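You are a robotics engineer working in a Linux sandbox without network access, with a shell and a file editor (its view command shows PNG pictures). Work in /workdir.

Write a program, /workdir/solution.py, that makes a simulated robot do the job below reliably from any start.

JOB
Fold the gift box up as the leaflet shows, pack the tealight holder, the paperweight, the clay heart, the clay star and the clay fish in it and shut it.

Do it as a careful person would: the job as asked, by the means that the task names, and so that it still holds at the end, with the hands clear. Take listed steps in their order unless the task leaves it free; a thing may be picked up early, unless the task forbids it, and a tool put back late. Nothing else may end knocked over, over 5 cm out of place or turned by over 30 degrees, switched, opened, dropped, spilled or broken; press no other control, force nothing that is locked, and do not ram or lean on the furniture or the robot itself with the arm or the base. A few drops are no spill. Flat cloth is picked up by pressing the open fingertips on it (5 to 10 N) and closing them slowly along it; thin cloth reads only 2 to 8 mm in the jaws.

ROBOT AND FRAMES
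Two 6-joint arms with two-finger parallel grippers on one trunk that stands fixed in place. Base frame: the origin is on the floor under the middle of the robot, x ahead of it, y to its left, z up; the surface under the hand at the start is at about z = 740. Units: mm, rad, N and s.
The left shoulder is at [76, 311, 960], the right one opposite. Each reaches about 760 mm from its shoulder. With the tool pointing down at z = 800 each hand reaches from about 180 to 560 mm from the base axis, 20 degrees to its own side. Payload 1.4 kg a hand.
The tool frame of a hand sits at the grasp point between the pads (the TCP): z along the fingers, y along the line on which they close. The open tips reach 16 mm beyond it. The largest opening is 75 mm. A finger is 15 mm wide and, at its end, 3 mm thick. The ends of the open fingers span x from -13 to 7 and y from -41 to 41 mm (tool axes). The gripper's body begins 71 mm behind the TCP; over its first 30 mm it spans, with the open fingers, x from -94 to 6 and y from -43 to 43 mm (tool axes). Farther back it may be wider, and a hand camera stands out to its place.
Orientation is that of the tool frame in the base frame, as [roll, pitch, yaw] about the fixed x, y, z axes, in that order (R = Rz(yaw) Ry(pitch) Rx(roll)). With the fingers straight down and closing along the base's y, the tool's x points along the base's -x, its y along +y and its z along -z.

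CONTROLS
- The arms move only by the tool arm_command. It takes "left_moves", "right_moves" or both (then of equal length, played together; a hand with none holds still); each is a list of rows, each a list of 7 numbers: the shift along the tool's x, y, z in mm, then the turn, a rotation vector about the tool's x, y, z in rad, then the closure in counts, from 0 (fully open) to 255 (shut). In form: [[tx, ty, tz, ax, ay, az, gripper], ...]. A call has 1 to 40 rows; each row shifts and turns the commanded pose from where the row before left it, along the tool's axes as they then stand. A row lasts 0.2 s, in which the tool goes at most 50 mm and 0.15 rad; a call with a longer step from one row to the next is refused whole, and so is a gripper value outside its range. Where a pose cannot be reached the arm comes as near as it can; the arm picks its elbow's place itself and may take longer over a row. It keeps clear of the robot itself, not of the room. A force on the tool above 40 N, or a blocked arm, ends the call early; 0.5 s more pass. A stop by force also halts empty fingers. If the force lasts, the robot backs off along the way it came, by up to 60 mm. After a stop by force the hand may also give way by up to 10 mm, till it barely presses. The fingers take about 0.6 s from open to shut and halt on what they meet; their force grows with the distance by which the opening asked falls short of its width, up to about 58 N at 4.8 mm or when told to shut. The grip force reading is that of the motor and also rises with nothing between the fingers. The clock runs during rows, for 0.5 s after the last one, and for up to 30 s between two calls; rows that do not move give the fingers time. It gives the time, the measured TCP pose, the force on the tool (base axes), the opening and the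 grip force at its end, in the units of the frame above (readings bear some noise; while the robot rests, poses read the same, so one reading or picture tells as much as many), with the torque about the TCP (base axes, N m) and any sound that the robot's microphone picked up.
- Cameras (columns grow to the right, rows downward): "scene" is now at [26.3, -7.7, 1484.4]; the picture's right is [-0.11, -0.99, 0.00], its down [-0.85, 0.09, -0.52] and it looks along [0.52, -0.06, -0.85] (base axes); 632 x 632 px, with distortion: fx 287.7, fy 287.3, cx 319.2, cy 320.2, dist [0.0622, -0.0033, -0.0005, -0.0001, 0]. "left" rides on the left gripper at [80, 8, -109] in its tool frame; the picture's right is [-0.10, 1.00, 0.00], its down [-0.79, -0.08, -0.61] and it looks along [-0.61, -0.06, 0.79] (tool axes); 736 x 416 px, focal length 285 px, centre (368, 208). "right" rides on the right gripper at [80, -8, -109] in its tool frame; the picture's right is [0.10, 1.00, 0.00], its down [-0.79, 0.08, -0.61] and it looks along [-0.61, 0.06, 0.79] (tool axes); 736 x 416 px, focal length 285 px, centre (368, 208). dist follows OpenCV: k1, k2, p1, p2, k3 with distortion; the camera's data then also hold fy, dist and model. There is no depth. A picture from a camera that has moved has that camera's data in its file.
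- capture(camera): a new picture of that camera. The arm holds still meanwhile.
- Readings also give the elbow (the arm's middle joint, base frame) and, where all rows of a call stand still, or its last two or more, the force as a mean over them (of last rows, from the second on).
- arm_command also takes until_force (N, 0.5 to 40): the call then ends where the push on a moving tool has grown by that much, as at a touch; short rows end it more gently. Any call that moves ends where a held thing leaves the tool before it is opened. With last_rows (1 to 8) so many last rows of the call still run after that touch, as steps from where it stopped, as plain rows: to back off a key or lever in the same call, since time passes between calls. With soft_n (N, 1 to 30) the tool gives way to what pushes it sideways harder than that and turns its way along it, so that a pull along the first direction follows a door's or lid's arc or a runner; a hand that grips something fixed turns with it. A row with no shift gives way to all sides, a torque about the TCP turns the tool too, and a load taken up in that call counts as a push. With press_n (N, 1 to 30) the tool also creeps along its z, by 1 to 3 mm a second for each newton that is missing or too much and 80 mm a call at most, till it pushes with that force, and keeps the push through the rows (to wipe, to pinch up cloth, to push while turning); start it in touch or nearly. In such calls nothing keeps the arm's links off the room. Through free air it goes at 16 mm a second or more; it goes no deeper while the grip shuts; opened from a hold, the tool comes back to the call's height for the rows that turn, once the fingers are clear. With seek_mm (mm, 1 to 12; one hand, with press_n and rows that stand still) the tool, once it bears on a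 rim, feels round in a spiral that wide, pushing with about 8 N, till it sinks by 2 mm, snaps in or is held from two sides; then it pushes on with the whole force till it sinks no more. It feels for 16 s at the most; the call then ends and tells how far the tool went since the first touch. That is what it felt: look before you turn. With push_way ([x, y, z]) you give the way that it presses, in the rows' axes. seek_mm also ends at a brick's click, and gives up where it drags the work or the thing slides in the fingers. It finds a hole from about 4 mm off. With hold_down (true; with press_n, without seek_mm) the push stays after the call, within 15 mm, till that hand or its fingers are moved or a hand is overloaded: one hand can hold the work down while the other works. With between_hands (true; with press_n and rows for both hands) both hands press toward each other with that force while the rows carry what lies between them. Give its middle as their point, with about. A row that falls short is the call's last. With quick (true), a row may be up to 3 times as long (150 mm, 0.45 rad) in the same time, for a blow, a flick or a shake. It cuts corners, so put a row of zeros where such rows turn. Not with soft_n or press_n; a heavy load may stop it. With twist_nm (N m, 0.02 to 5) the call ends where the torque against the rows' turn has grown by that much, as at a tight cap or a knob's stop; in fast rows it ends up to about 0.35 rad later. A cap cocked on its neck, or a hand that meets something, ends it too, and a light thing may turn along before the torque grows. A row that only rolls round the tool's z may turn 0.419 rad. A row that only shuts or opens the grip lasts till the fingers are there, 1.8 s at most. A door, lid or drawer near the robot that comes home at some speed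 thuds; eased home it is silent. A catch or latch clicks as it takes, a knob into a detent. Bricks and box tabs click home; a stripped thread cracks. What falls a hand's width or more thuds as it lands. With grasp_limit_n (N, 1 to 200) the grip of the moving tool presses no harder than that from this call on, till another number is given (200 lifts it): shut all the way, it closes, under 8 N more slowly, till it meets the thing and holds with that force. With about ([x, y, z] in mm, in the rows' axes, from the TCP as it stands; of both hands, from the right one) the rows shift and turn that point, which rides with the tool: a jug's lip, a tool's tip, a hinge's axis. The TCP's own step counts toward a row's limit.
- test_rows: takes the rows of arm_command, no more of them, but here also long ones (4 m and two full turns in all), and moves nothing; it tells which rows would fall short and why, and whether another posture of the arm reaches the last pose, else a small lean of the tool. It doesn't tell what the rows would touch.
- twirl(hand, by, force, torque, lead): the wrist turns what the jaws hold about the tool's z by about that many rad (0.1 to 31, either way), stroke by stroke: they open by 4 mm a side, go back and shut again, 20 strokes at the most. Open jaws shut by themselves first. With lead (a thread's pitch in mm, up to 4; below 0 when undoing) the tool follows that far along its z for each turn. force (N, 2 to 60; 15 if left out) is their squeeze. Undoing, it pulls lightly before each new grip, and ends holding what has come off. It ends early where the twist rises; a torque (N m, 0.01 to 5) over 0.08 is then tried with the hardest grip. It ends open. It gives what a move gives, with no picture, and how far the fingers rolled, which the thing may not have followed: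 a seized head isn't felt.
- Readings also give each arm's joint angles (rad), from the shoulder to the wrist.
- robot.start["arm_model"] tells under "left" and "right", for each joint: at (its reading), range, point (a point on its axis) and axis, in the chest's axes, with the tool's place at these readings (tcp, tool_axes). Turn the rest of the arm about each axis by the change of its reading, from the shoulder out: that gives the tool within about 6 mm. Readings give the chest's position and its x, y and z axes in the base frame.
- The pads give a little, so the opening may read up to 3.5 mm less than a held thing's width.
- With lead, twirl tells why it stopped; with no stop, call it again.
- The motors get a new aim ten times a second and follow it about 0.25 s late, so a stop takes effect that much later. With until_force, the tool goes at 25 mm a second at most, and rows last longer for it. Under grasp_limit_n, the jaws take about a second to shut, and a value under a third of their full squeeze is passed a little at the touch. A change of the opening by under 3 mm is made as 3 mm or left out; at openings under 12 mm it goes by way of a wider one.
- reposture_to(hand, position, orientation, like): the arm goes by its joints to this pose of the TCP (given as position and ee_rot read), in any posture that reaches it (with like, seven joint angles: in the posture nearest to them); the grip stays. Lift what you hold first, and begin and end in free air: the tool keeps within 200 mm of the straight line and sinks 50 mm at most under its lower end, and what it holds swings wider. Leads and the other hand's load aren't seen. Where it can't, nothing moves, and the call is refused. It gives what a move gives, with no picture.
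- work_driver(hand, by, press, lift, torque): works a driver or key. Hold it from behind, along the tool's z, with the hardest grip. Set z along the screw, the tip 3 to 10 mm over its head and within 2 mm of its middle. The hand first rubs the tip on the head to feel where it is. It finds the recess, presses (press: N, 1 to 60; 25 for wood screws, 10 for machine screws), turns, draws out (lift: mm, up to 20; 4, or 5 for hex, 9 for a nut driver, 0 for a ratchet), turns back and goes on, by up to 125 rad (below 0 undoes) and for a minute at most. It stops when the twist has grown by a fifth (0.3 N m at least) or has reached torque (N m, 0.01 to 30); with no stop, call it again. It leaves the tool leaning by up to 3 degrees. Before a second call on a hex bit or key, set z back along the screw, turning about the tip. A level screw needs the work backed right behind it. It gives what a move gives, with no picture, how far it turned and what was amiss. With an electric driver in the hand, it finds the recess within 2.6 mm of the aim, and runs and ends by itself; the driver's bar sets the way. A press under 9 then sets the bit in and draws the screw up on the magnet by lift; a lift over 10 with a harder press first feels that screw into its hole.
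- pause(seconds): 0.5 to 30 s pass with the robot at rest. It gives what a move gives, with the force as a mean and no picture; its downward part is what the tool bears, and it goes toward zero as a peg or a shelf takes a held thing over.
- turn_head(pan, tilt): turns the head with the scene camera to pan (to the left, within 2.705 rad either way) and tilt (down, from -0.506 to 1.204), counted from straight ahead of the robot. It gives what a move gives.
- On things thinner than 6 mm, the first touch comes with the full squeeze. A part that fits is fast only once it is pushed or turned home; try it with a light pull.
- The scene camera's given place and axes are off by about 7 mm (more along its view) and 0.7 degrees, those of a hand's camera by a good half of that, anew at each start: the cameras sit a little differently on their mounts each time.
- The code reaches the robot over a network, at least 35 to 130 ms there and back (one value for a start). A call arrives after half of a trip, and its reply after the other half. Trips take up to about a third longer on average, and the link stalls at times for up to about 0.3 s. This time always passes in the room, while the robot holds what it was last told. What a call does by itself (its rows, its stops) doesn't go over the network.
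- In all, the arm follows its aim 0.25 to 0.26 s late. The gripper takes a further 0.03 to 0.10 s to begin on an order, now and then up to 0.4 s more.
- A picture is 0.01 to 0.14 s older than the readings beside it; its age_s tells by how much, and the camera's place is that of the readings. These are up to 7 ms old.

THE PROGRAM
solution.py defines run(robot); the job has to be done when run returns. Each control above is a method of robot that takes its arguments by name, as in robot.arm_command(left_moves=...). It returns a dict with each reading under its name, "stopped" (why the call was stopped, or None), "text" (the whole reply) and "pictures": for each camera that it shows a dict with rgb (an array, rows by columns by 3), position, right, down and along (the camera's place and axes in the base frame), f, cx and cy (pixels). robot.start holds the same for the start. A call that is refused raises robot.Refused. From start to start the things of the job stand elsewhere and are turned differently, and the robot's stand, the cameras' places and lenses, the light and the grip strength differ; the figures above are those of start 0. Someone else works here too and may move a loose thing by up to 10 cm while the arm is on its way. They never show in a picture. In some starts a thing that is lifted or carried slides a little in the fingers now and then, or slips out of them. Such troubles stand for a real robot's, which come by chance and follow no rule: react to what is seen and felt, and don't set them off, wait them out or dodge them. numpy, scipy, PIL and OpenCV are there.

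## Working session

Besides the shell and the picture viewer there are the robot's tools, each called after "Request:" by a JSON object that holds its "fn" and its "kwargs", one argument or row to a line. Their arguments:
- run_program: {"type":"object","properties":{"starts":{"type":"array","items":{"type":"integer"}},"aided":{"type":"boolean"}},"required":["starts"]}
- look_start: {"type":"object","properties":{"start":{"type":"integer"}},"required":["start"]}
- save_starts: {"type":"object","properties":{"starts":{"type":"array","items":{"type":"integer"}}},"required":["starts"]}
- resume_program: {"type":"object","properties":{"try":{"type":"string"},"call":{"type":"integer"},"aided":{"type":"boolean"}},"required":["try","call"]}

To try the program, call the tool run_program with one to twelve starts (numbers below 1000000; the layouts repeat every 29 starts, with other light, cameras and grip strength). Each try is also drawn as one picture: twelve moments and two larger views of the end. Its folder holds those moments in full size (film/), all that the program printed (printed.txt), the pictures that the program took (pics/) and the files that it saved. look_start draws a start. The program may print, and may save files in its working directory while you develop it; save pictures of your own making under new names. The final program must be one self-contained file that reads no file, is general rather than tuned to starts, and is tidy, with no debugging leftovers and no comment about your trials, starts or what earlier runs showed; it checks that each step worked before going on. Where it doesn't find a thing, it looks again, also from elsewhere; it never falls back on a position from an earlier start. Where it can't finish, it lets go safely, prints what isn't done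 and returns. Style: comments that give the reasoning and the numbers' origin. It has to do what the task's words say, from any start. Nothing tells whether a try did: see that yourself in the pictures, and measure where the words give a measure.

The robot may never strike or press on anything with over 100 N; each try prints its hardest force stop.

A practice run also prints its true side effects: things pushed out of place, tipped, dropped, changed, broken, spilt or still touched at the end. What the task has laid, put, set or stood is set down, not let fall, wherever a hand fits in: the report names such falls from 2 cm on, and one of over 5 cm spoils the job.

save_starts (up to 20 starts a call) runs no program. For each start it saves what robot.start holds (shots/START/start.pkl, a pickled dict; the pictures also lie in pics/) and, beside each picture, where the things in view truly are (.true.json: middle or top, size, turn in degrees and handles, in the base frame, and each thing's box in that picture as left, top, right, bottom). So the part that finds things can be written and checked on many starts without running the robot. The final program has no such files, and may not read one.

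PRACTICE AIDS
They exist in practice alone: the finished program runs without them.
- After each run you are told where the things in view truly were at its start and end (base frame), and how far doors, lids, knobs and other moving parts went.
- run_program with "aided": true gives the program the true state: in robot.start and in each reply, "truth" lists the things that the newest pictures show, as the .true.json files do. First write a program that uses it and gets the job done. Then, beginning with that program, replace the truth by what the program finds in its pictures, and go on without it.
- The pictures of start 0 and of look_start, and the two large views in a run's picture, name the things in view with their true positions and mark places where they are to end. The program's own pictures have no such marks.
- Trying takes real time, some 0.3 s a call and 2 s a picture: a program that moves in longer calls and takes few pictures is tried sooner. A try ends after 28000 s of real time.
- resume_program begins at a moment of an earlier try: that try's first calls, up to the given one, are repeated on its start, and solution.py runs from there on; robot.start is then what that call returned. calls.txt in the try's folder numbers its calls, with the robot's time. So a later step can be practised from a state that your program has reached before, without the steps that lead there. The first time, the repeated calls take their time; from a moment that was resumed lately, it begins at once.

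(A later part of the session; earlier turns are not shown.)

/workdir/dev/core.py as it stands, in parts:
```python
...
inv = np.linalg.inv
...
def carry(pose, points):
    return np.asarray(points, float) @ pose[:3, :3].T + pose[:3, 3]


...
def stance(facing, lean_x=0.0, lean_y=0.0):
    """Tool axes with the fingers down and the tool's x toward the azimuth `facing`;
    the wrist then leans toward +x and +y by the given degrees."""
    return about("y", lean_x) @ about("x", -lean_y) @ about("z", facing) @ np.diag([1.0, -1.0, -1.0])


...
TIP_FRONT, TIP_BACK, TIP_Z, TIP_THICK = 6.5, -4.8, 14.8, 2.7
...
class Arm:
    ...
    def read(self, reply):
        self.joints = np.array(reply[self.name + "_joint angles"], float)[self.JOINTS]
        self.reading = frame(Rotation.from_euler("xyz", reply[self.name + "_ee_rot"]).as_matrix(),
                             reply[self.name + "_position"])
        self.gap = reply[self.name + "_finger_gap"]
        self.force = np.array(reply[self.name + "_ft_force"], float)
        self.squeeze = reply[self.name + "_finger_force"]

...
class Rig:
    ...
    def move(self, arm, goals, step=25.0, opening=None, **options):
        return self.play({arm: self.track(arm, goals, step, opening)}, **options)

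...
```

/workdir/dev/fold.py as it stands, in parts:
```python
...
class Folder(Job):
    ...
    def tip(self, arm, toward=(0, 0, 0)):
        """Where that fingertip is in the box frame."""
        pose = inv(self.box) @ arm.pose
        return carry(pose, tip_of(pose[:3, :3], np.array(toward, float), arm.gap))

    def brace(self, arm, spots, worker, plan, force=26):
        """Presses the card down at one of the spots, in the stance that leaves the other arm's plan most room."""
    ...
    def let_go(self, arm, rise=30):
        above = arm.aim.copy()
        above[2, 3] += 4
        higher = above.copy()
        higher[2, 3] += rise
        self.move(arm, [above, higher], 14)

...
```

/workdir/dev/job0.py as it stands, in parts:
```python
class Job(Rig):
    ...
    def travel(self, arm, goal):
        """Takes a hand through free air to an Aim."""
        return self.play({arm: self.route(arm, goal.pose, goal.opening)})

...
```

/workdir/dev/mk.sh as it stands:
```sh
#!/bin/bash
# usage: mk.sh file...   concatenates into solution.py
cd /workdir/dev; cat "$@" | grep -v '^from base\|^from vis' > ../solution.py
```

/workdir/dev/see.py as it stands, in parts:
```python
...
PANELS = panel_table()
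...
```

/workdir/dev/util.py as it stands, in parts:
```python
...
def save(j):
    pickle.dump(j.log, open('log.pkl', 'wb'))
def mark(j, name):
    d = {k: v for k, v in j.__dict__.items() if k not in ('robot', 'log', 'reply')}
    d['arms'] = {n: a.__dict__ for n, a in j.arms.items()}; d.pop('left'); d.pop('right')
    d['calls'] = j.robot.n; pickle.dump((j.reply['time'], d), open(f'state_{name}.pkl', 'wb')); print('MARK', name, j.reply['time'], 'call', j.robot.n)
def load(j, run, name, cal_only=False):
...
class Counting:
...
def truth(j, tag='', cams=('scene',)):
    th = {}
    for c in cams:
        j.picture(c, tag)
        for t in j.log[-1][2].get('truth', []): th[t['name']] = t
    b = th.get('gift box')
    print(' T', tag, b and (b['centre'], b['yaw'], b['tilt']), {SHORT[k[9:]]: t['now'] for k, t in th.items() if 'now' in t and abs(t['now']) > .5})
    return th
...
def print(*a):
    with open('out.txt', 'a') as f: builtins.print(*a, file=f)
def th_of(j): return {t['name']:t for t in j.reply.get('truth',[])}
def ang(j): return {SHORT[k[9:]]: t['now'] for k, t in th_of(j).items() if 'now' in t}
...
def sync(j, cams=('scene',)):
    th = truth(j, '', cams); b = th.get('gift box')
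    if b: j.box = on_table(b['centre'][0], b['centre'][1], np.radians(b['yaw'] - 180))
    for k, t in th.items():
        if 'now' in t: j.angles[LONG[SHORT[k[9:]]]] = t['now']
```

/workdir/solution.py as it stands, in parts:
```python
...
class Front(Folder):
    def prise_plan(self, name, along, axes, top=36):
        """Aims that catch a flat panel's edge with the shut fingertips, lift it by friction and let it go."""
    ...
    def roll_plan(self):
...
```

Request:
{"fn": "resume_program", "kwargs": {
  "try": "runs/041_start18",
  "call": 115,
  "aided": true
}}

```text
start 18: the program crashed; ended at 417 s after 27 calls; force stops 0; side effects: gift front is still touched; picture: runs/042_start18/film.png
truly, at the start (base frame, mm): gift box middle [412.0, 99.0, 741.0], turned -178.0 degrees; tealight holder middle [312.0, -414.0, 749.0], turned 127.0 degrees; gift box inside top [412.0, 97.0, 743.0], turned -178.0 degrees; paperweight middle [535.0, -299.0, 749.0], turned -63.0 degrees; clay heart middle [388.0, 496.0, 748.0], turned 177.0 degrees; clay star middle [292.0, 346.0, 748.0], turned -171.0 degrees; clay fish middle [554.0, 331.0, 748.0], turned 111.0 degrees; gift box right lid wing middle [307.0, -127.0, 741.0], turned to 0.0 degrees (shut 90.0, open 0.0); gift box right back ear middle [294.0, -17.0, 741.0], turned to 0.0 degrees (shut 90.0, open 0.0); gift box lid middle [419.0, -121.0, 741.0], turned to 0.0 degrees (shut 90.0, open 0.0); gift box back wall middle [416.0, -14.0, 741.0], turned to -0.0 degrees (shut 90.0, open 0.0); gift box lid flap middle [422.0, -223.0, 741.0], turned to 0.0 degrees (shut 90.0, open 0.0); gift box right side middle [290.0, 95.0, 741.0], turned to 0.0 degrees (shut 90.0, open 0.0); gift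 box left lid wing middle [531.0, -120.0, 741.0], turned to 0.0 degrees (shut 90.0, open 0.0); gift box left back ear middle [538.0, -9.0, 741.0], turned to 0.0 degrees (shut 90.0, open 0.0); gift box left side middle [534.0, 102.0, 741.0], turned to 0.0 degrees (shut 90.0, open 0.0)
truly, at the end (base frame, mm): gift box middle [406.0, 101.0, 742.0], turned -177.0 degrees; tealight holder middle [312.0, -414.0, 749.0], turned 127.0 degrees; gift box inside top [406.0, 99.0, 743.0], turned -177.0 degrees; paperweight middle [535.0, -299.0, 749.0], turned -63.0 degrees; clay heart middle [388.0, 496.0, 748.0], turned 177.0 degrees; clay star middle [292.0, 346.0, 748.0], turned -171.0 degrees; clay fish middle [554.0, 331.0, 748.0], turned 111.0 degrees; gift box front wall middle [400.0, 213.0, 741.0], turned to 0.1 degrees (shut 90.0, open 0.0); gift box right front ear middle [331.0, 183.0, 770.0], turned to 85.1 degrees (shut 90.0, open 0.0); gift box wall top middle [399.0, 242.0, 742.0], turned to 2.4 degrees (shut 90.0, open 0.0); gift box inner wall middle [398.0, 270.0, 742.0], turned to -1.4 degrees (shut 90.0, open 0.0); gift box left front ear middle [471.0, 189.0, 769.0], turned to 85.5 degrees (shut 90.0, open 0.0); gift box right side middle [306.0, 96.0, 767.0], turned to 83.2 degrees (shut 90.0, open 0.0); gift box left side middle [504.0, 105.0, 767.0], turned to 85.5 degrees (shut 90.0, open 0.0); gift box back wall middle [411.0, -12.0, 742.0], turned to -0.2 degrees (shut 90.0, open 0.0); gift box right back ear middle [310.0, -16.0, 767.0], turned to -2.5 degrees (shut 90.0, open 0.0)
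truly, parts that move: gift box right lid wing turns from 90 (shut) to 0 (open) degrees: 0 at the start, 0 to 0.2 on the way, 0.2 at the end; gift box right back ear turns from 90 (shut) to 0 (open) degrees: 0 at the start, -15.6 to 0.1 on the way, -2.5 at the end; gift box lid turns from 90 (shut) to 0 (open) degrees: 0 at the start, -0.2 to 0.5 on the way, 0 at the end; gift box back wall turns from 90 (shut) to 0 (open) degrees: -0 at the start, -0.6 to 0.7 on the way, -0.2 at the end; gift box lid flap turns from 90 (shut) to 0 (open) degrees: 0 at the start, 0 to 0.1 on the way, 0.1 at the end; gift box right side turns from 90 (shut) to 0 (open) degrees: 0 at the start, 0 to 141.9 on the way, 83.2 at the end; gift box left lid wing turns from 90 (shut) to 0 (open) degrees: 0 at the start, 0 to 0.1 on the way, 0.1 at the end; gift box left back ear turns from 90 (shut) to 0 (open) degrees: 0 at the start, -27.9 to 0 on the way, -12.9 at the end
Traceback (most recent call last):
  File "solution.py", line 1021, in run
    assert ang(j)['top']>5
           ^^^^^^^^^^^^^^^
AssertionError
```

```bash
cd /workdir && dev/o | cut -c1-200
```

```text
13:22
 T  ([405.0, 102.0, 741.0], -177.0, 0) {'nfe': -2.7, 'ffe': -13.0, 'ns': 82.9}
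near front ear (0.405, (180, 0, 15))
brace 38 (0, -200) (60, -18, 20, array([ 93., 121., 234., 144.,  43.]))
 t  324.3 ([406.0, 102.0, 742.0], -177.0, 0) {'nfe': 12.2, 'lid': 0.5, 'bw': -0.6, 'ns': 84.8}
2.2
 t  330.8 ([406.0, 102.0, 743.0], -177.0, 1) {'nfe': 145.6, 'ns': 86.9, 'bw': 0.7}
 t  340.8 ([406.0, 102.0, 741.0], -177.0, 0) {'nfe': 85.1, 'ns': 83.3}
 T  ([406.0, 102.0, 742.0], -177.0, 0) {'nfe': 85.1, 'ns': 83.3, 'ffe': -13.0, 'fs': 87.3, 'nbe': -2.5}
far front ear (0.45, (0, 10, 0))
brace 38 (0, -200) (60, -18, 20, array([ 84., 117., 233., 144.,  43.]))
 t  367.9 ([406.0, 102.0, 742.0], -177.0, 0) {'ffe': -13.1, 'fs': 84.6}
2.4
 t  374.3 ([406.0, 102.0, 742.0], -177.0, 1) {'ffe': 146.4, 'fs': 85.6, 'bw': 0.6}
 t  384.3 ([406.0, 101.0, 742.0], -177.0, 0) {'ffe': 85.6, 'fs': 85.5}
 T  ([406.0, 102.0, 742.0], -177.0, 0) {'ffe': 85.6, 'fs': 85.5, 'nfe': 85.1, 'ns': 83.3, 'fbe': -12.9}
MARK ears 392.8 call 136
brace -3 (-15, 106) (-30, -15, 33, array([  4.,  59.,  12., 108.,  32.]))
catch [  1.  197.1  -0.1] 0.0 3.8 {'iw': -0.1, 'fw': 0.0, 'top': 0.1} [406.0, 101.0, 742.0]
lift [ -1.5 137.9  42.1] 0.0 4.0 {'fw': 0.1, 'top': 2.4, 'iw': -1.4} [406.0, 101.0, 742.0]
rest [  1.  205.   45.2] 0.0 3.4 {'fw': 0.1, 'top': 2.4, 'iw': -1.4} [406.0, 101.0, 742.0]
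  File "<frozen runpy>", line 203, in _run_module_as_main
  File "<frozen runpy>", line 88, in _run_code
  File "solution.py", line 1021, in run
    assert ang(j)['top']>5
           ^^^^^^^^^^^^^^^
AssertionError
```

```bash
cd /workdir && for r in 029 030 031; do echo "--- $r"; sed -n '/^def run/,$p' runs/${r}_start18/solution.py | cut -c1-200; cat runs/${r}_start18/out.txt | cut -c1-170 | head -24; done
```

```text
--- 029
def run(robot):
    j=Front(Counting(robot));L,R=j.left,j.right;load(j,'028','ears');j.loud=('fw','top','iw','ffe','nfe','ns','fs')
    P=PANELS['top']
    j.pinch(L,P.hinge,P.out,INNER_EDGE-TOP_Y,stance(180,0,0));sync(j,('left',));mark(j,'pinch')
    lift,fold,leave=j.curl_plan()
    j.travel(L,lift[0]);j.brace(R,[(0,-45),(-30,-45)],L,lift+fold)
    mark(j,'braced')
    j.move(L,lift[1:],10);tr(j)
    for k in range(0,len(fold),5):
        j.follow(L,fold[k:k+5],11);truth(j,'',('left','right'))
    j.take(robot.pause(seconds=3));j.robot.n+=1
    j.move(L,leave,14);sync(j,('left','right'));mark(j,'curled')
    save(j)
pinch 8.299999999999976 13.2 [  1.1 134.8  -0.6] [  1.2 198.2  -2.9] [ 1.7  1.  22.9]
6.399999999999977 10.3 [ 1.2  1.2 22.7]
 t  599.0 ([386.0, 58.0, 742.0], -180.0, 0) {'iw': 14.6, 'top': 14.9, 'ffe': 96.4, 'nfe': 84.5, 'fs': 68.9, 'ns': 69.4, 'fbe': 90.1, 'nbe': 89.8}
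 t rest 603.0 ([386.0, 57.0, 742.0], -180.0, 0) {'iw': -0.6, 'top': 0.7, 'ffe': 88.1, 'nfe': 84.5, 'fs': 68.9, 'ns': 69.4, 'fbe': 90.1, 'nbe': 89.8}
pinch 12.199999999999974 8.4 [  1.7 131.8  -0.1] [  2.1 199.   -2.6] [ 1.5  0.  21.9]
9.399999999999977 8.7 [-0.5  1.4 23.5]
 t  621.2 ([386.0, 57.0, 741.0], -180.0, 0) {'iw': 14.6, 'top': 15.0, 'nfe': 84.5, 'ffe': 101.0, 'fs': 68.8, 'ns': 69.3, 'fbe': 90.0, 'nbe': 89.8}
 t rest 625.3 ([386.0, 56.0, 742.0], -180.0, 0) {'iw': -0.7, 'top': 0.8, 'ffe': 88.1, 'nfe': 84.5, 'fs': 68.8, 'ns': 69.3, 'fbe': 90.0, 'nbe': 89.8}
 T  ([386.0, 56.0, 742.0], -180.0, 0) {'iw': -0.7, 'top': 0.8, 'ffe': 88.1, 'nfe': 84.5, 'fs': 68.8, 'ns': 69.3, 'fbe': 90.0, 'nbe': 89.8}
MARK pinch 626.7 call 211
brace 37 (0, -45) (30, -18, 20, array([ 43.,  76.,  75., 175.,  42.]))
MARK braced 638.2 call 214
 t  640.0 ([386.0, 56.0, 741.0], -180.0, 0) {'top': 0.8, 'iw': -0.7, 'fbe': 90.0, 'nbe': 89.8, 'nfe': 84.5, 'ffe': 88.1, 'fs': 68.8}
   f [ -7.1 153.4  34.1] miss [-3.3 15.7 -2.2] F 3.5 gap 74.5 0.1 {'top': 0.8, 'fw': 0.1, 'iw': -0.7, 'nfe': 84.5, 'ffe': 88.1, 'fs': 68.8} [386.0, 56.0, 741.0]
   f [ -7.1 146.6  50.9] miss [-2.3  4.8  0.8] F 1.0 gap 74.5 0.0 {'top': 0.8, 'fw': 0.1, 'iw': -0.7, 'nfe': 84.5, 'ffe': 88.1, 'fs': 68.8} [386.0, 56.0, 741.0]
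   f [ -7.1 134.1  68.3] miss [-1.5 -0.1  2.1] F 0.0 gap 74.5 0.0 {'top': 0.8, 'fw': 0.1, 'iw': -0.7, 'nfe': 84.5, 'ffe': 88.1, 'fs': 68.8} [386.0, 56.0, 741.0]
   f [ -7.1 130.4  79.8] miss [-1.5  0.4 -1.3] F 0.0 gap 53.5 0.0 {'fw': 0.1, 'top': 0.8, 'iw': -0.7, 'nfe': 84.5, 'ffe': 88.1, 'fs': 68.8} [386.0, 56.0, 741.0]
   f [ -7.1 111.9  88.2] miss [-0.1 -0.   1. ] F 0.0 gap 50.5 0.1 {'fw': 0.1, 'nfe': 84.5, 'top': 0.8, 'ffe': 88.0, 'iw': -0.7, 'fs': 68.8} [386.0, 56.0, 741.0]
 T  ([386.0, 56.0, 741.0], -180.0, 0) {'fbe': 90.0, 'nbe': 89.8, 'nfe': 84.5, 'top': 0.8, 'ffe': 88.0, 'iw': -0.7, 'fs': 68.8}
   f [ -7.1 102.2  87.6] miss [-4.2 16.7 -1.5] F 4.0 gap 38.5 0.0 {'fw': 0.1, 'nfe': 84.4, 'ffe': 88.0, 'top': 0.8, 'fs': 68.8, 'ns': 69.3} [386.0, 56.0, 741.0]
   f [-7.1 88.5 81.4] miss [-1.1  6.5 -0.2] F 2.0 gap 29.5 0.1 {'nfe': 84.4, 'fw': 0.1, 'ffe': 88.0, 'top': 0.8, 'fs': 68.8, 'iw': -0.7} [386.0, 56.0, 741.0]
   f [-7.1 86.1 67.4] miss [-1.4  3.3 -1.3] F 1.4 gap 29.5 0.1 {'fw': 0.1, 'nfe': 84.4, 'ffe': 88.0, 'top': 0.8, 'iw': -0.7, 'fs': 68.8} [386.0, 56.0, 741.0]
   f [-7.1 86.1 54. ] miss [-1.1  3.  -0.3] F 1.9 gap 29.5 0.1 {'fw': 0.1, 'nfe': 84.4, 'top': 0.8, 'ffe': 88.0, 'iw': -0.7, 'fs': 68.8} [386.0, 56.0, 741.0]
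   f [-7.1 86.8 42.5] miss [-0.2  1.6  0.4] F 2.3 gap 29.5 0.1 {'fw': 0.1, 'nfe': 84.4, 'top': 0.8, 'ffe': 88.0, 'iw': -0.7, 'fs': 68.8} [386.0, 56.0, 741.0]
--- 030
def run(robot):
    j=Front(Counting(robot));L,R=j.left,j.right;load(j,'028','ears');j.loud=('fw','top','iw','ffe','nfe','ns','fs')
    P=PANELS['inner']
    j.pinch(L,P.hinge+[-8,0,0],P.out,INNER_EDGE-INNER_Y,stance(180,-10,0),inset=0.5,top=24);sync(j,('left',));mark(j,'pinch')
    lift,fold,leave=j.curl_plan()
    j.travel(L,lift[0]);j.brace(R,[(0,-45),(-30,-45)],L,lift+fold)
    mark(j,'braced')
    j.move(L,lift[1:],10);tr(j)
    for k in range(0,len(fold),5):
        j.follow(L,fold[k:k+5],11);truth(j,'',('left','right'))
    j.take(robot.pause(seconds=3));j.robot.n+=1
    j.move(L,leave,14);sync(j,('left','right'));mark(j,'curled')
    save(j)
pinch 6.099999999999987 10.6 [-10.4 144.5  -0.9] [-10.3 198.8  -2.9] [ 0.8  0.7 21.7]
4.599999999999987 10.3 [ 0.9  1.8 23. ]
 t  598.6 ([385.0, 58.0, 742.0], -180.0, 0) {'iw': 13.6, 'top': 13.3, 'nfe': 84.5, 'ffe': 88.0, 'ns': 69.4, 'fs': 68.9, 'nbe': 89.8, 'fbe': 90.1}
 t rest 602.6 ([385.0, 57.0, 742.0], -180.0, 0) {'iw': -0.8, 'top': 0.9, 'nfe': 84.5, 'ffe': 88.0, 'ns': 69.4, 'fs': 68.9, 'nbe': 89.8, 'fbe': 90.1}
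pinch 6.499999999999986 10.9 [ -9.9 144.3  -0.8] [ -9.6 199.1  -2.8] [ 1.4  0.7 21.4]
4.599999999999987 9.5 [ 0.5  1.7 23.8]
 t  615.9 ([385.0, 58.0, 741.0], -180.0, 0) {'iw': 13.1, 'top': 12.9, 'nfe': 84.5, 'ffe': 87.9, 'ns': 69.3, 'fs': 68.9, 'nbe': 89.8, 'fbe': 90.0}
 t rest 619.9 ([385.0, 58.0, 742.0], -180.0, 0) {'iw': -0.7, 'top': 0.8, 'nfe': 84.5, 'ffe': 87.9, 'ns': 69.3, 'fs': 68.8, 'nbe': 89.8, 'fbe': 90.0}
 T  ([385.0, 58.0, 742.0], -180.0, 0) {'iw': -0.7, 'top': 0.8, 'nfe': 84.5, 'ffe': 87.9, 'ns': 69.3, 'fs': 68.8, 'nbe': 89.8, 'fbe': 90.0}
MARK pinch 621.3 call 211
brace 37 (0, -45) (30, -18, 20, array([ 43.,  76.,  75., 176.,  42.]))
MARK braced 633.4 call 214
 t  635.2 ([385.0, 57.0, 741.0], -180.0, 0) {'top': 0.8, 'iw': -0.7, 'fbe': 90.0, 'nbe': 89.8, 'nfe': 84.5, 'ffe': 87.9, 'fs': 68.8}
   f [ -7.1 153.4  34.1] miss [-1.9 15.8 -0.3] F 3.5 gap 75.0 0.1 {'top': 0.8, 'fw': 0.2, 'iw': -0.7, 'nfe': 84.5, 'ffe': 87.9, 'fs': 68.8} [385.0, 57.0, 741.0]
   f [ -7.1 146.6  50.9] miss [-1.8  4.9  1.9] F 1.0 gap 75.0 0.1 {'top': 0.8, 'fw': 0.2, 'iw': -0.7, 'nfe': 84.5, 'ffe': 87.9, 'fs': 68.8} [385.0, 57.0, 741.0]
   f [ -7.1 134.1  68.3] miss [-0.6 -0.   2.2] F 0.0 gap 75.0 0.1 {'top': 0.8, 'fw': 0.2, 'iw': -0.7, 'nfe': 84.5, 'ffe': 87.9, 'fs': 68.8} [385.0, 57.0, 741.0]
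   f [ -7.1 130.4  79.8] miss [-1.3 -0.1  0.9] F 0.0 gap 63.1 0.1 {'fw': 0.2, 'top': 0.8, 'iw': -0.7, 'nfe': 84.5, 'ffe': 87.9, 'fs': 68.8} [385.0, 57.0, 741.0]
   f [ -7.1 111.9  88.2] miss [ 0.6 -0.3  2.2] F 0.0 gap 51.1 0.0 {'fw': 0.2, 'nfe': 84.5, 'top': 0.8, 'ffe': 87.9, 'iw': -0.7, 'fs': 68.8} [385.0, 57.0, 741.0]
 T  ([385.0, 57.0, 741.0], -180.0, 0) {'fbe': 90.0, 'nbe': 89.8, 'nfe': 84.5, 'top': 0.8, 'ffe': 87.9, 'iw': -0.7, 'fs': 68.8}
   f [ -7.1 102.2  87.6] miss [-3.  15.9 -0.1] F 4.0 gap 39.1 0.1 {'fw': 0.2, 'nfe': 84.5, 'ffe': 87.9, 'top': 0.8, 'fs': 68.8, 'ns': 69.3} [385.0, 57.0, 741.0]
   f [-7.1 88.5 81.4] miss [-0.8  5.8  0.9] F 2.0 gap 30.1 0.1 {'nfe': 84.5, 'fw': 0.2, 'ffe': 87.9, 'top': 0.8, 'fs': 68.8, 'iw': -0.7} [385.0, 57.0, 741.0]
   f [-7.1 86.1 67.4] miss [-0.5  2.6 -1.3] F 1.2 gap 30.1 0.0 {'fw': 0.2, 'nfe': 84.5, 'ffe': 87.9, 'top': 0.8, 'iw': -0.7, 'fs': 68.8} [385.0, 57.0, 741.0]
   f [-7.1 86.1 54. ] miss [-0.5  2.6  0.1] F 1.7 gap 30.1 0.1 {'fw': 0.2, 'nfe': 84.5, 'top': 0.8, 'ffe': 87.9, 'iw': -0.7, 'fs': 68.8} [385.0, 57.0, 741.0]
   f [-7.1 86.8 42.5] miss [0.1 0.6 1.3] F 2.1 gap 30.1 0.1 {'fw': 0.2, 'nfe': 84.5, 'top': 0.8, 'ffe': 87.9, 'iw': -0.7, 'fs': 68.8} [385.0, 57.0, 741.0]
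--- 031
def run(robot):
    j=Front(Counting(robot));L,R=j.left,j.right;load(j,'028','ears');j.loud=('fw','top','iw','ffe','nfe','ns','fs')
    lift,fold,leave=j.curl_plan()
    j.travel(L,lift[0]);j.brace(R,[(0,-45),(-30,-45)],L,lift+fold)
    mark(j,'braced')
    out=PANELS['front'].out;axes=stance(180,0,6)
    def aim(y,z,push): return j.put(axes,np.array([-8,y,z]),OPEN,out,push)
    for F in (6,9):
        j.move(L,[aim(201,10,(0,0,0)),aim(201,0,(0,0,0)),aim(201,0,(0,0,-6))],9);print(j.tip(L,out))
        j.move(L,[aim(193,0,(0,-2,-6)),aim(193,0,(0,-F-1,-5)),aim(193,0,(0,-F,-1))],6);print(j.tip(L,out));tr(j)
        for z in (3,7,12,18,25):
            j.move(L,aim(193-z*z/150,z,(0,-F+z*.1,.7)),2.5);print(z,j.tip(L,out));tr(j)
        if ang(j).get('fw',0)+ang(j).get('iw',0)>6: break
        j.move(L,aim(201,20,(0,0,0)),9)
    truth(j,'',('left','right'))
    for k in range(1,len(fold),5):
        j.follow(L,fold[k:k+5],11);truth(j,'',('left','right'))
    j.take(j.robot.pause(seconds=3))
    j.move(L,leave,14);sync(j,('left','right'));mark(j,'curled')
    save(j)
brace 37 (0, -45) (30, -18, 20, array([ 43.,  76.,  75., 176.,  42.]))
MARK braced 590.7 call 201
[ -6.8 199.3  -0.2]
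[ -6.8 195.6   0.4]
 t  595.3 ([386.0, 57.0, 741.0], -180.0, 0) {'fbe': 90.1, 'nbe': 89.9, 'nfe': 84.5, 'ffe': 88.0, 'fs': 68.9}
3 [ -6.7 195.7   2.4]
 t  596.5 ([386.0, 57.0, 741.0], -180.0, 0) {'fw': 0.9, 'fbe': 90.1, 'nbe': 89.9, 'nfe': 84.5, 'ffe': 88.0, 'fs': 68.9}
7 [ -7.1 195.5   6.6]
 t  597.5 ([386.0, 57.0, 741.0], -180.0, 0) {'iw': 0.4, 'top': 0.8, 'fw': 2.5, 'fbe': 90.1, 'nbe': 89.9, 'nfe': 84.5, 'ffe': 88.0, 'fs': 68.9}
12 [ -7.  195.1  10.7]
 t  598.7 ([386.0, 57.0, 741.0], -180.0, 0) {'iw': 1.4, 'top': 1.8, 'fw': 3.7, 'fbe': 90.1, 'nbe': 89.9, 'nfe': 84.5, 'ffe': 88.0, 'fs': 68.9}
18 [ -7.3 194.8  16.4]
 t  599.9 ([386.0, 57.0, 741.0], -180.0, 0) {'iw': 2.7, 'top': 3.2, 'fw': 5.6, 'fbe': 90.1, 'nbe': 89.9, 'nfe': 84.5, 'ffe': 88.0, 'fs': 68.9}
25 [ -7.  193.5  24. ]
 t  601.1 ([386.0, 56.0, 741.0], -180.0, 0) {'iw': 4.4, 'top': 5.1, 'fw': 7.8, 'fbe': 90.1, 'nbe': 89.9, 'nfe': 84.5, 'ffe': 88.0, 'fs': 68.9}
 T  ([386.0, 56.0, 741.0], -180.0, 0) {'iw': 4.4, 'top': 5.1, 'fw': 7.8, 'fbe': 90.1, 'nbe': 89.9, 'nfe': 84.5, 'ffe': 88.0, 'fs': 68.9}
   f [ -7.1 146.6  50.9] miss [-1.3 -8.4  1.4] F 3.5 gap 75.0 1.1 {'iw': 6.4, 'top': 7.2, 'fw': 9.8, 'nfe': 84.5, 'ffe': 88.0, 'fs': 68.9} [386.0, 56.0, 741.0]
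   f [ -7.1 146.6  50.9] miss [-1.1 -7.1  0.2] F 6.0 gap 75.0 0.8 {'iw': 7.2, 'top': 7.8, 'fw': 9.8, 'nfe': 84.5, 'ffe': 88.0, 'fs': 68.9} [386.0, 56.0, 741.0]
   f [ -7.1 146.6  50.9] miss [-1.2 -5.2 -1.7] F 8.1 gap 75.0 0.5 {'iw': 9.0, 'top': 9.7, 'fw': 9.3, 'nfe': 84.5, 'ffe': 88.0, 'fs': 68.9} [386.0, 56.0, 741.0]
   f [ -7.1 146.6  50.9] miss [-2.7 39.1 -8.3] F 9.7 gap 74.8 0.0 {'fw': 0.4, 'top': -0.4, 'nfe': 84.5, 'ffe': 88.0, 'iw': -0.4, 'fs': 68.9} [386.0, 56.0, 741.0]
   f [ -7.1 134.1  68.3] miss [-5.2 34.  -6.6] F 7.2 gap 74.8 0.2 {'fw': 0.4, 'top': -0.4, 'nfe': 84.5, 'ffe': 88.0, 'iw': -0.4, 'fs': 68.9} [386.0, 56.0, 741.0]
   f [ -7.1 130.4  79.8] miss [-4.4 23.9 -3.6] F 4.7 gap 51.9 0.1 {'fw': 0.4, 'top': -0.4, 'nfe': 84.5, 'ffe': 88.0, 'iw': -0.4, 'fs': 68.9} [386.0, 56.0, 741.0]
   f [ -7.1 111.9  88.2] miss [-2.3 11.  -0.9] F 2.2 gap 49.8 0.0 {'fw': 0.4, 'nfe': 84.5, 'top': -0.4, 'ffe': 88.0, 'iw': -0.4, 'fs': 68.9} [386.0, 56.0, 741.0]
   f [ -7.1 102.2  87.6] miss [-2.3  2.7 -1.1] F 0.2 gap 29.7 0.0 {'fw': 0.4, 'nfe': 84.5, 'ffe': 88.0, 'top': -0.4, 'iw': -0.4, 'fs': 68.9} [386.0, 56.0, 741.0]
```

```bash
cd /workdir && sed -n '/def curl_plan/,/^import pickle/p' runs/033_start18/solution.py | head -50; sed -n '/^def run/,$p' runs/033_start18/solution.py | cut -c1-200; cat runs/033_start18/out.txt | cut -c1-150 | head -50
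```

```text
def run(robot):
    j=Front(Counting(robot));L,R=j.left,j.right;load(j,'031','braced');j.loud=('fw','top','iw','ffe','nfe','ns','fs')
    P=PANELS['front'];out=P.out
    def s(tag,w=out): print(tag,j.tip(L,w),L.gap,L.squeeze,{k:v for k,v in ang(j).items() if k in j.loud},th_of(j).get('gift box',{}).get('centre'))
    edges=[strip_point(a,.5*a,48.3)[0]+[-6,0,0] for a in np.linspace(0,28,8)]
    catch,lift,leave=j.prise_plan(P.hinge+[-6,0,0],out,edges,stance(180,0,4))
    j.move(L,catch,8);s('catch');j.move(L,lift,3);s('lift');j.move(L,leave,10);s('rest')
    under,rise,roll=j.roll_plan()
    j.move(L,under,12);s('under',-out);mark(j,'under')
    for a in rise: j.move(L,a,8);s(carry(inv(j.box)@a.pose,[0,-a.opening/2,TIP_Z]),-out)
    truth(j,'rise',('left','right'));mark(j,'risen')
    for k,a in enumerate(roll):
        j.move(L,a,5,grasp_limit_n=40);s(k,-out)
        if k in(2,4,6): truth(j,'roll%d'%k,('left',))
    mark(j,'rolled')
    j.move(L,[roll[-1]._replace(opening=0)]*5,5);s('shut',-out)
    j.move(L,[a._replace(opening=30,push=np.zeros(6))]*3,5);s('open',-out)
    j.let_go(L,60);sync(j,('left','right'))
    save(j)
catch [ -5.8 195.3   0.2] 44.4 3.0 {'iw': 0.4, 'top': 0.2, 'fw': -0.0, 'nfe': 84.5, 'fs': 68.9, 'ffe': 88.0} [386.0, 57.0, 741.0]
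lift [ -6.  171.1  65.8] 44.4 2.4 {'iw': 11.9, 'top': 13.1, 'fw': 26.5, 'nfe': 84.5, 'ffe': 88.0, 'fs': 68.9} [385.0, 56.0, 741.0]
rest [ -4.  200.4  69. ] 43.8 0.1 {'iw': -0.4, 'top': -0.8, 'fw': 5.8, 'fs': 68.9, 'ns': 69.4, 'nfe': 84.5} [385.0, 56.0, 741.0]
under [ -5.7 199.    4.3] 0.3 0.2 {'iw': -1.0, 'top': -1.2, 'fw': 4.8, 'fs': 68.9, 'ns': 69.4, 'nfe': 84.5} [385.0, 56.0, 741.0]
MARK under 605.1 call 205
[ -5.1 165.5  36.2] [ -5.2 189.7  33.1] 0.0 0.0 {'iw': 4.3, 'top': 4.8, 'fw': 15.0, 'fs': 68.9, 'ns': 69.4, 'nfe': 84.5} [386.0, 55.0, 741.0]
[ -5.1 155.1  52.6] [ -5.6 178.4  52. ] 0.0 0.1 {'iw': 12.8, 'top': 13.6, 'fw': 18.3, 'fs': 68.9, 'ns': 69.4, 'nfe': 84.5} [386.0, 54.0, 741.0]
[ -5.1 140.   66.9] [ -5.  147.6  68.3] 0.3 0.1 {'iw': 14.7, 'top': 37.8, 'fw': 26.9, 'nfe': 84.5, 'fs': 68.9, 'ffe': 88.0} [386.0, 54.0, 741.0]
[ -5.1 120.3  77.9] [ -5.1 123.2  78.8] 0.4 0.0 {'iw': 14.4, 'top': 47.4, 'fw': 40.1, 'nfe': 84.5, 'ffe': 88.0, 'fs': 68.9} [386.0, 54.0, 741.0]
[-5.1 98.5 83. ] [-5.5 98.5 85.2] 0.4 0.0 {'iw': 13.2, 'top': 48.3, 'fw': 57.4, 'nfe': 84.5, 'ffe': 88.0, 'fs': 68.9} [386.0, 54.0, 741.0]
[-5.1 80.8 82.5] [-4.7 76.7 89.4] 50.1 0.0 {'iw': 9.3, 'top': 39.7, 'fw': 77.3, 'nfe': 84.5, 'ffe': 88.0, 'fs': 68.9} [386.0, 54.0, 741.0]
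[-5.1 69.1 76.6] [-5.4 65.3 84.1] 50.1 0.3 {'iw': 11.5, 'top': 44.2, 'fw': 81.6, 'nfe': 91.5, 'ffe': 91.8, 'fs': 68.9} [386.0, 54.0, 741.0]
 T rise ([386.0, 54.0, 741.0], 180.0, 0) {'iw': 11.5, 'top': 44.2, 'fw': 81.6, 'fbe': 90.1, 'nbe': 89.8, 'nfe': 91.6, 'ffe': 91.8, 'fs': 68.9}
MARK risen 613.5 call 214
0 [-4.9 56.7 83.5] 53.1 0.0 {'iw': 10.8, 'top': 40.8, 'fw': 88.8, 'nfe': 101.2, 'ffe': 101.5, 'fs': 69.1} [386.0, 54.0, 741.0]
1 [-5.4 47.3 75.9] 42.3 0.2 {'iw': 10.7, 'top': 41.4, 'fw': 96.6, 'nfe': 114.5, 'ffe': 114.6, 'fs': 71.5} [386.0, 54.0, 741.0]
2 [-4.5 40.6 70.8] 42.1 0.1 {'iw': 9.0, 'top': 37.2, 'fw': 104.7, 'nfe': 144.1, 'ffe': 142.5, 'fs': 65.9} [386.0, 54.0, 741.0]
 T roll2 ([386.0, 54.0, 741.0], 180.0, 0) {'iw': 9.0, 'top': 37.2, 'fw': 104.7, 'fbe': 90.1, 'nbe': 89.8, 'nfe': 143.9, 'ffe': 142.5, 'fs': 65.9}
3 [-4.8 33.7 59.8] 36.0 0.1 {'top': 35.2, 'iw': 8.1, 'fw': 115.9, 'nfe': 155.0, 'ffe': 154.4, 'fs': 52.9} [386.0, 54.0, 741.0]
4 [-4.6 34.7 51. ] 29.2 1.4 {'top': 39.1, 'iw': 8.4, 'fw': 120.9, 'nfe': 158.0, 'ffe': 158.0, 'fs': 46.3} [386.0, 54.0, 741.0]
 T roll4 ([386.0, 54.0, 741.0], 180.0, 0) {'top': 39.1, 'iw': 8.4, 'fw': 120.9, 'fbe': 90.1, 'nbe': 89.8, 'nfe': 157.6, 'ffe': 157.6, 'fs': 46.0}
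5 [-5.2 39.2 44.8] 19.9 4.2 {'top': 43.2, 'iw': 8.9, 'fw': 125.3, 'nfe': 153.7, 'ffe': 153.8, 'fs': 38.9} [386.0, 54.0, 741.0]
6 [-4.  48.  42.9] 8.7 3.1 {'top': 41.7, 'iw': 6.3, 'fw': 127.5, 'nfe': 153.1, 'ffe': 153.2, 'fs': 37.3} [386.0, 54.0, 741.0]
 T roll6 ([386.0, 54.0, 741.0], 180.0, 0) {'top': 41.6, 'iw': 6.3, 'fw': 127.5, 'fbe': 90.1, 'nbe': 89.8, 'nfe': 152.9, 'ffe': 152.9, 'fs': 37.1}
MARK rolled 622.6 call 224
shut [-4.1 50.8 42.9] 0.0 17.6 {'top': 39.3, 'iw': 4.3, 'fw': 127.9, 'nfe': 150.2, 'ffe': 150.3, 'fs': 35.6} [386.0, 54.0, 741.0]
open [-2.8 49.6 43.1] 30.1 1.1 {'top': 41.2, 'fw': 127.9, 'iw': 5.8, 'nfe': 148.9, 'ffe': 148.9, 'fs': 34.7} [386.0, 54.0, 741.0]
 T  ([386.0, 54.0, 741.0], 180.0, 0) {'iw': 4.0, 'top': 23.8, 'fw': 95.2, 'fbe': 90.1, 'nbe': 89.8, 'nfe': 105.9, 'ffe': 105.9, 'fs': 51.4}
```

```bash
cd /workdir && sed -n '/^def strip_point/,/^import pickle/p' runs/033_start18/solution.py | head -70
```

```text
def strip_point(front, top, reach):
    """A point on the inner wall's outer face, `reach` from its crease, and the way into that face."""
    pose = panel_pose("inner", {"front": front, "top": top, "inner": top})
    return carry(pose, [0, INNER_Y + reach, 0]), pose[:3, 2]


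class Front(Folder):
    def prise_plan(self, hinge, out, edges, axes, opening=45):
        """Aims that catch a flat panel's edge on a pad, lift it by friction through `edges`, and let it go."""
        def aim(place, push=(0, 0, 0)):
            return self.put(axes, place, opening, out, push)

        flat, outside = edges[0] * [1, 1, 0], edges[0] * [1, 1, 0] + 9 * out
        catch = [aim(outside + 25 * UP), aim(outside), aim(outside, -6 * UP), aim(flat, -2 * out - 6 * UP),
                 aim(flat, -7 * out - 6 * UP), aim(flat, -6 * out - 2 * UP)]
        lift = []
        for edge in edges[1:]:
            along = unit(edge - hinge)
            lift.append(aim(edge, -5 * along + np.cross(np.cross(out, UP), along)))
        return catch, lift, [aim(edges[-1] + 10 * out - 3 * UP), aim(outside + edges[-1] * UP)]

    def roll_plan(self):
        out = PANELS["front"].out

        def aim(y, z, lean, opening, push=(0, 0, 0)):
            return self.put(stance(180, 0, lean), np.array([-6, y, z]), opening, -out, push)

        under = [aim(212, 50, 30, 0), aim(208, 5, 30, 0), aim(190, 5, 30, 0, -1 * out)]
        rise = []
        for front, top in ((20, 8), (32, 10), (45, 12), (60, 13), (75, 14), (86, 16), (89, 25)):
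            point, way = strip_point(front, top, 26)
            rise.append(aim(point[1] + 3, point[2], 30, 0 if front < 80 else 50, 2.5 * way))
        roll = [aim(66, 77, 30, 52, [0, -4, -2]), aim(58, 67, 30, 42, [0, -5, -4]), aim(52, 54, 28, 42, [0, -5, -6]),
                aim(54, 42, 18, 36, [0, -6, -6]), aim(60, 31, 8, 29, [0, -6, -5]), aim(69, 25, 0, 19, [0, -6, -3]),
                aim(78.5, 22, 0, 9, [0, -5, -2])]
        return under, rise, roll


import pickle, glob, os
```

```bash
cd /workdir
python3 - <<'EOF'
s=open('/workdir/runs/033_start18/solution.py').read()
a=s.index('def strip_point');b=s.index('import pickle, glob')
open('/workdir/dev/front2.py','w').write('\n\n'+s[a:b])
EOF
cat > dev/e17.py <<'EOF'
def run(robot):
    j=Front(Counting(robot));L,R=j.left,j.right;load(j,'042','ears');j.loud=('fw','top','iw','ffe','nfe','ns','fs')
    P=PANELS['front'];out=P.out
    def s(tag,w=out): print(tag,j.tip(L,w),L.gap,L.squeeze,' '.join(f'{k}={ang(j).get(k)}' for k in j.loud),th_of(j).get('gift box',{}).get('centre'))
    edges=[strip_point(a,.5*a,48.3)[0]+[-6,0,0] for a in np.linspace(0,28,8)]
    catch,lift,leave=j.prise_plan(P.hinge+[-6,0,0],out,edges,stance(180,0,4))
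    under,rise,roll=j.roll_plan()
    j.travel(L,catch[0]);j.brace(R,[(0,-45),(-30,-45)],L,catch+lift+rise+roll)
    j.move(L,catch,8);s('catch');j.move(L,lift,3);s('lift');j.move(L,leave,10);s('rest')
    j.move(L,under,12);s('under',-out);mark(j,'under')
    for a in rise: j.move(L,a,8);s(carry(inv(j.box)@a.pose,[0,-a.opening/2,TIP_Z]),-out)
    truth(j,'rise',('left','right'));mark(j,'risen')
    for k,a in enumerate(roll):
        j.move(L,a,5,grasp_limit_n=40);s(k,-out)
        if k in(2,4,6): truth(j,'roll%d'%k,('left','right'))
    mark(j,'rolled')
    j.move(L,[roll[-1]._replace(opening=0)]*5,5);s('shut',-out)
    j.move(L,[a._replace(opening=30,push=np.zeros(6))]*3,5);s('open',-out)
    j.let_go(L,60);sync(j,('left','right'))
    save(j)
EOF
dev/mk.sh core.py see.py job0.py fold.py front2.py util.py e17.py
```

```text
(no output)
```

Request:
{"fn": "resume_program", "kwargs": {
  "try": "runs/042_start18",
  "call": 136,
  "aided": true
}}

```text
start 18: the program ran to its end; ended at 442 s after 34 calls; force stops 0; side effects: gift is still touched; picture: runs/043_start18/film.png
truly, at the start (base frame, mm): gift box middle [412.0, 99.0, 741.0], turned -178.0 degrees; tealight holder middle [312.0, -414.0, 749.0], turned 127.0 degrees; gift box inside top [412.0, 97.0, 743.0], turned -178.0 degrees; paperweight middle [535.0, -299.0, 749.0], turned -63.0 degrees; clay heart middle [388.0, 496.0, 748.0], turned 177.0 degrees; clay star middle [292.0, 346.0, 748.0], turned -171.0 degrees; clay fish middle [554.0, 331.0, 748.0], turned 111.0 degrees; gift box right lid wing middle [307.0, -127.0, 741.0], turned to 0.0 degrees (shut 90.0, open 0.0); gift box right back ear middle [294.0, -17.0, 741.0], turned to 0.0 degrees (shut 90.0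, open 0.0); gift box lid middle [419.0, -121.0, 741.0], turned to 0.0 degrees (shut 90.0, open 0.0); gift box back wall middle [416.0, -14.0, 741.0], turned to -0.0 degrees (shut 90.0, open 0.0); gift box lid flap middle [422.0, -223.0, 741.0], turned to 0.0 degrees (shut 90.0, open 0.0); gift box right side middle [290.0, 95.0, 741.0], turned to 0.0 degrees (shut 90.0, open 0.0); gift box left lid wing middle [531.0, -120.0, 741.0], turned to 0.0 degrees (shut 90.0, open 0.0); gift box left back ear middle [538.0, -9.0, 741.0], turned to 0.0 degrees (shut 90.0, open 0.0); gift box left side middle [534.0, 102.0, 741.0], turned to 0.0 degrees (shut 90.0, open 0.0)
truly, at the end (base frame, mm): gift box middle [406.0, 101.0, 741.0], turned -177.0 degrees; gift box inside top [406.0, 99.0, 743.0], turned -177.0 degrees; clay star middle [292.0, 346.0, 748.0], turned -171.0 degrees; clay fish middle [554.0, 331.0, 748.0], turned 111.0 degrees; gift box back wall middle [411.0, -11.0, 741.0], turned to 0.1 degrees (shut 90.0, open 0.0); gift box right side middle [306.0, 96.0, 767.0], turned to 83.2 degrees (shut 90.0, open 0.0); gift box right back ear middle [311.0, -16.0, 767.0], turned to -2.5 degrees (shut 90.0, open 0.0); gift box right front ear middle [331.0, 183.0, 770.0], turned to 85.0 degrees (shut 90.0, open 0.0); gift box left front ear middle [471.0, 190.0, 769.0], turned to 85.5 degrees (shut 90.0, open 0.0); gift box front wall middle [400.0, 213.0, 742.0], turned to 0.1 degrees (shut 90.0, open 0.0); gift box wall top middle [399.0, 242.0, 742.0], turned to 0.0 degrees (shut 90.0, open 0.0); gift box inner wall middle [397.0, 270.0, 742.0], turned to 0.0 degrees (shut 90.0, open 0.0); gift box left side middle [504.0, 106.0, 767.0], turned to 85.5 degrees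 (shut 90.0, open 0.0); gift box left back ear middle [516.0, -5.0, 766.0], turned to -12.8 degrees (shut 90.0, open 0.0); gift box lid middle [417.0, -118.0, 742.0], turned to -0.1 degrees (shut 90.0, open 0.0); gift box right lid wing middle [305.0, -127.0, 742.0], turned to 0.2 degrees (shut 90.0, open 0.0)
truly, parts that move: gift box right lid wing turns from 90 (shut) to 0 (open) degrees: 0 at the start, 0 to 0.2 on the way, 0.2 at the end; gift box right back ear turns from 90 (shut) to 0 (open) degrees: 0 at the start, -2.5 to 0 on the way, -2.5 at the end; gift box lid turns from 90 (shut) to 0 (open) degrees: 0 at the start, -0.1 to 0.5 on the way, -0.1 at the end; gift box back wall turns from 90 (shut) to 0 (open) degrees: -0 at the start, -0.6 to 0.7 on the way, 0.1 at the end; gift box lid flap turns from 90 (shut) to 0 (open) degrees: 0 at the start, 0 to 0.1 on the way, 0.1 at the end; gift box right side turns from 90 (shut) to 0 (open) degrees: 0 at the start, 0 to 86.9 on the way, 83.2 at the end; gift box left lid wing turns from 90 (shut) to 0 (open) degrees: 0 at the start, 0 to 0.1 on the way, 0.1 at the end; gift box left back ear turns from 90 (shut) to 0 (open) degrees: 0 at the start, -12.9 to 0 on the way, -12.8 at the end
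```

```bash
cd /workdir && dev/o | cut -c1-200
```

```text
13:27
brace 38 (-30, -45) (60, -15, 33, array([ 46.,  97.,  63., 172.,  44.]))
catch [ -5.2 195.4   0.2] 46.0 3.0 fw=-0.0 top=-0.0 iw=0.0 ffe=85.5 nfe=85.0 ns=83.3 fs=85.5 [406.0, 101.0, 741.0]
lift [ -5.3 145.9  63.9] 45.4 0.0 fw=0.1 top=0.0 iw=0.0 ffe=85.5 nfe=85.0 ns=83.2 fs=85.5 [406.0, 101.0, 741.0]
rest [ -4.5 201.5  67.6] 45.4 0.1 fw=0.1 top=0.0 iw=0.0 ffe=85.5 nfe=85.0 ns=83.2 fs=85.5 [406.0, 101.0, 741.0]
under [ -5.2 187.2   5.5] 0.0 24.1 fw=0.1 top=0.0 iw=0.0 ffe=85.5 nfe=85.0 ns=83.2 fs=85.5 [406.0, 101.0, 741.0]
MARK under 419.0 call 143
[ -5.1 165.5  36.2] [ -5.1 158.2  41.6] 0.0 23.7 fw=0.1 top=0.0 iw=0.0 ffe=85.5 nfe=85.0 ns=83.2 fs=85.5 [406.0, 101.0, 741.0]
[ -5.1 155.1  52.6] [ -4.7 146.1  58.9] 0.0 24.1 fw=0.1 top=0.0 iw=0.0 ffe=85.5 nfe=85.0 ns=83.2 fs=85.5 [406.0, 101.0, 741.0]
[ -5.1 140.   66.9] [ -4.5 129.2  72.5] 0.0 24.5 fw=0.1 top=0.0 iw=0.0 ffe=85.5 nfe=85.0 ns=83.2 fs=85.5 [406.0, 101.0, 741.0]
[ -5.1 120.3  77.9] [ -5.5 110.2  81.5] 0.0 24.4 fw=0.1 top=0.0 iw=0.0 ffe=85.5 nfe=85.0 ns=83.2 fs=85.5 [406.0, 101.0, 741.0]
[-5.1 98.5 83. ] [-6.4 89.3 84.2] 0.0 23.9 fw=0.1 top=0.0 iw=0.0 ffe=85.5 nfe=85.0 ns=83.2 fs=85.5 [406.0, 101.0, 741.0]
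[-5.1 80.8 82.5] [-5.  73.4 85.3] 49.6 0.1 fw=0.1 top=0.0 iw=0.0 ffe=85.5 nfe=85.0 ns=83.2 fs=85.5 [406.0, 101.0, 741.0]
[-5.1 69.1 76.6] [-5.6 67.1 75. ] 49.6 0.0 fw=0.1 top=0.0 iw=0.0 ffe=85.5 nfe=85.0 ns=83.2 fs=85.5 [406.0, 101.0, 741.0]
 T rise ([406.0, 101.0, 741.0], -177.0, 0) {'nfe': 85.0, 'ffe': 85.5, 'ns': 83.2, 'nbe': -2.5, 'fs': 85.5}
MARK risen 427.4 call 152
0 [-5.8 56.7 77.7] 52.6 0.1 fw=0.1 top=0.0 iw=0.0 ffe=85.5 nfe=85.0 ns=83.2 fs=85.5 [406.0, 101.0, 741.0]
1 [-7.  48.7 66.9] 41.9 0.1 fw=0.1 top=0.0 iw=0.0 ffe=85.5 nfe=85.0 ns=83.2 fs=85.5 [406.0, 101.0, 741.0]
2 [-9.8 45.4 46.7] 41.9 0.1 fw=0.1 top=0.0 iw=0.0 ffe=85.5 nfe=85.0 ns=83.2 fs=85.5 [406.0, 101.0, 741.0]
 T roll2 ([406.0, 101.0, 741.0], -177.0, 0) {'nfe': 85.0, 'ffe': 85.5, 'ns': 83.2, 'nbe': -2.5, 'fs': 85.5}
3 [-8.3 38.7 37.6] 35.9 0.1 fw=0.1 top=0.0 iw=0.0 ffe=85.5 nfe=85.0 ns=83.2 fs=85.5 [406.0, 101.0, 741.0]
4 [-5.5 37.6 28.8] 28.8 0.1 fw=0.1 top=0.0 iw=0.0 ffe=85.5 nfe=85.0 ns=83.2 fs=85.5 [406.0, 101.0, 741.0]
 T roll4 ([406.0, 101.0, 741.0], -177.0, 0) {'nfe': 85.0, 'ffe': 85.5, 'ns': 83.2, 'nbe': -2.5, 'fs': 85.5}
5 [-2.  38.6 25.9] 18.8 0.0 fw=0.1 top=0.0 iw=0.0 ffe=85.5 nfe=85.0 ns=83.2 fs=85.5 [406.0, 101.0, 741.0]
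6 [-3.4 50.7 21.9] 9.4 0.2 fw=0.1 top=0.0 iw=0.0 ffe=85.5 nfe=85.0 ns=83.2 fs=85.5 [406.0, 101.0, 741.0]
 T roll6 ([406.0, 101.0, 741.0], -177.0, 0) {'ffe': 85.5, 'nfe': 85.0, 'ns': 83.2, 'nbe': -2.5, 'fs': 85.5}
MARK rolled 436.4 call 165
shut [-2.3 56.2 21.8] 0.0 38.2 fw=0.1 top=0.0 iw=0.0 ffe=85.5 nfe=85.0 ns=83.2 fs=85.5 [406.0, 101.0, 741.0]
open [-3.7 66.  22.1] 30.0 0.1 fw=0.1 top=0.0 iw=0.0 ffe=85.5 nfe=85.0 ns=83.2 fs=85.5 [406.0, 101.0, 741.0]
 T  ([406.0, 101.0, 741.0], -177.0, 0) {'ns': 83.2, 'nbe': -2.5, 'nfe': 85.0, 'ffe': 85.5, 'fs': 85.5}
```

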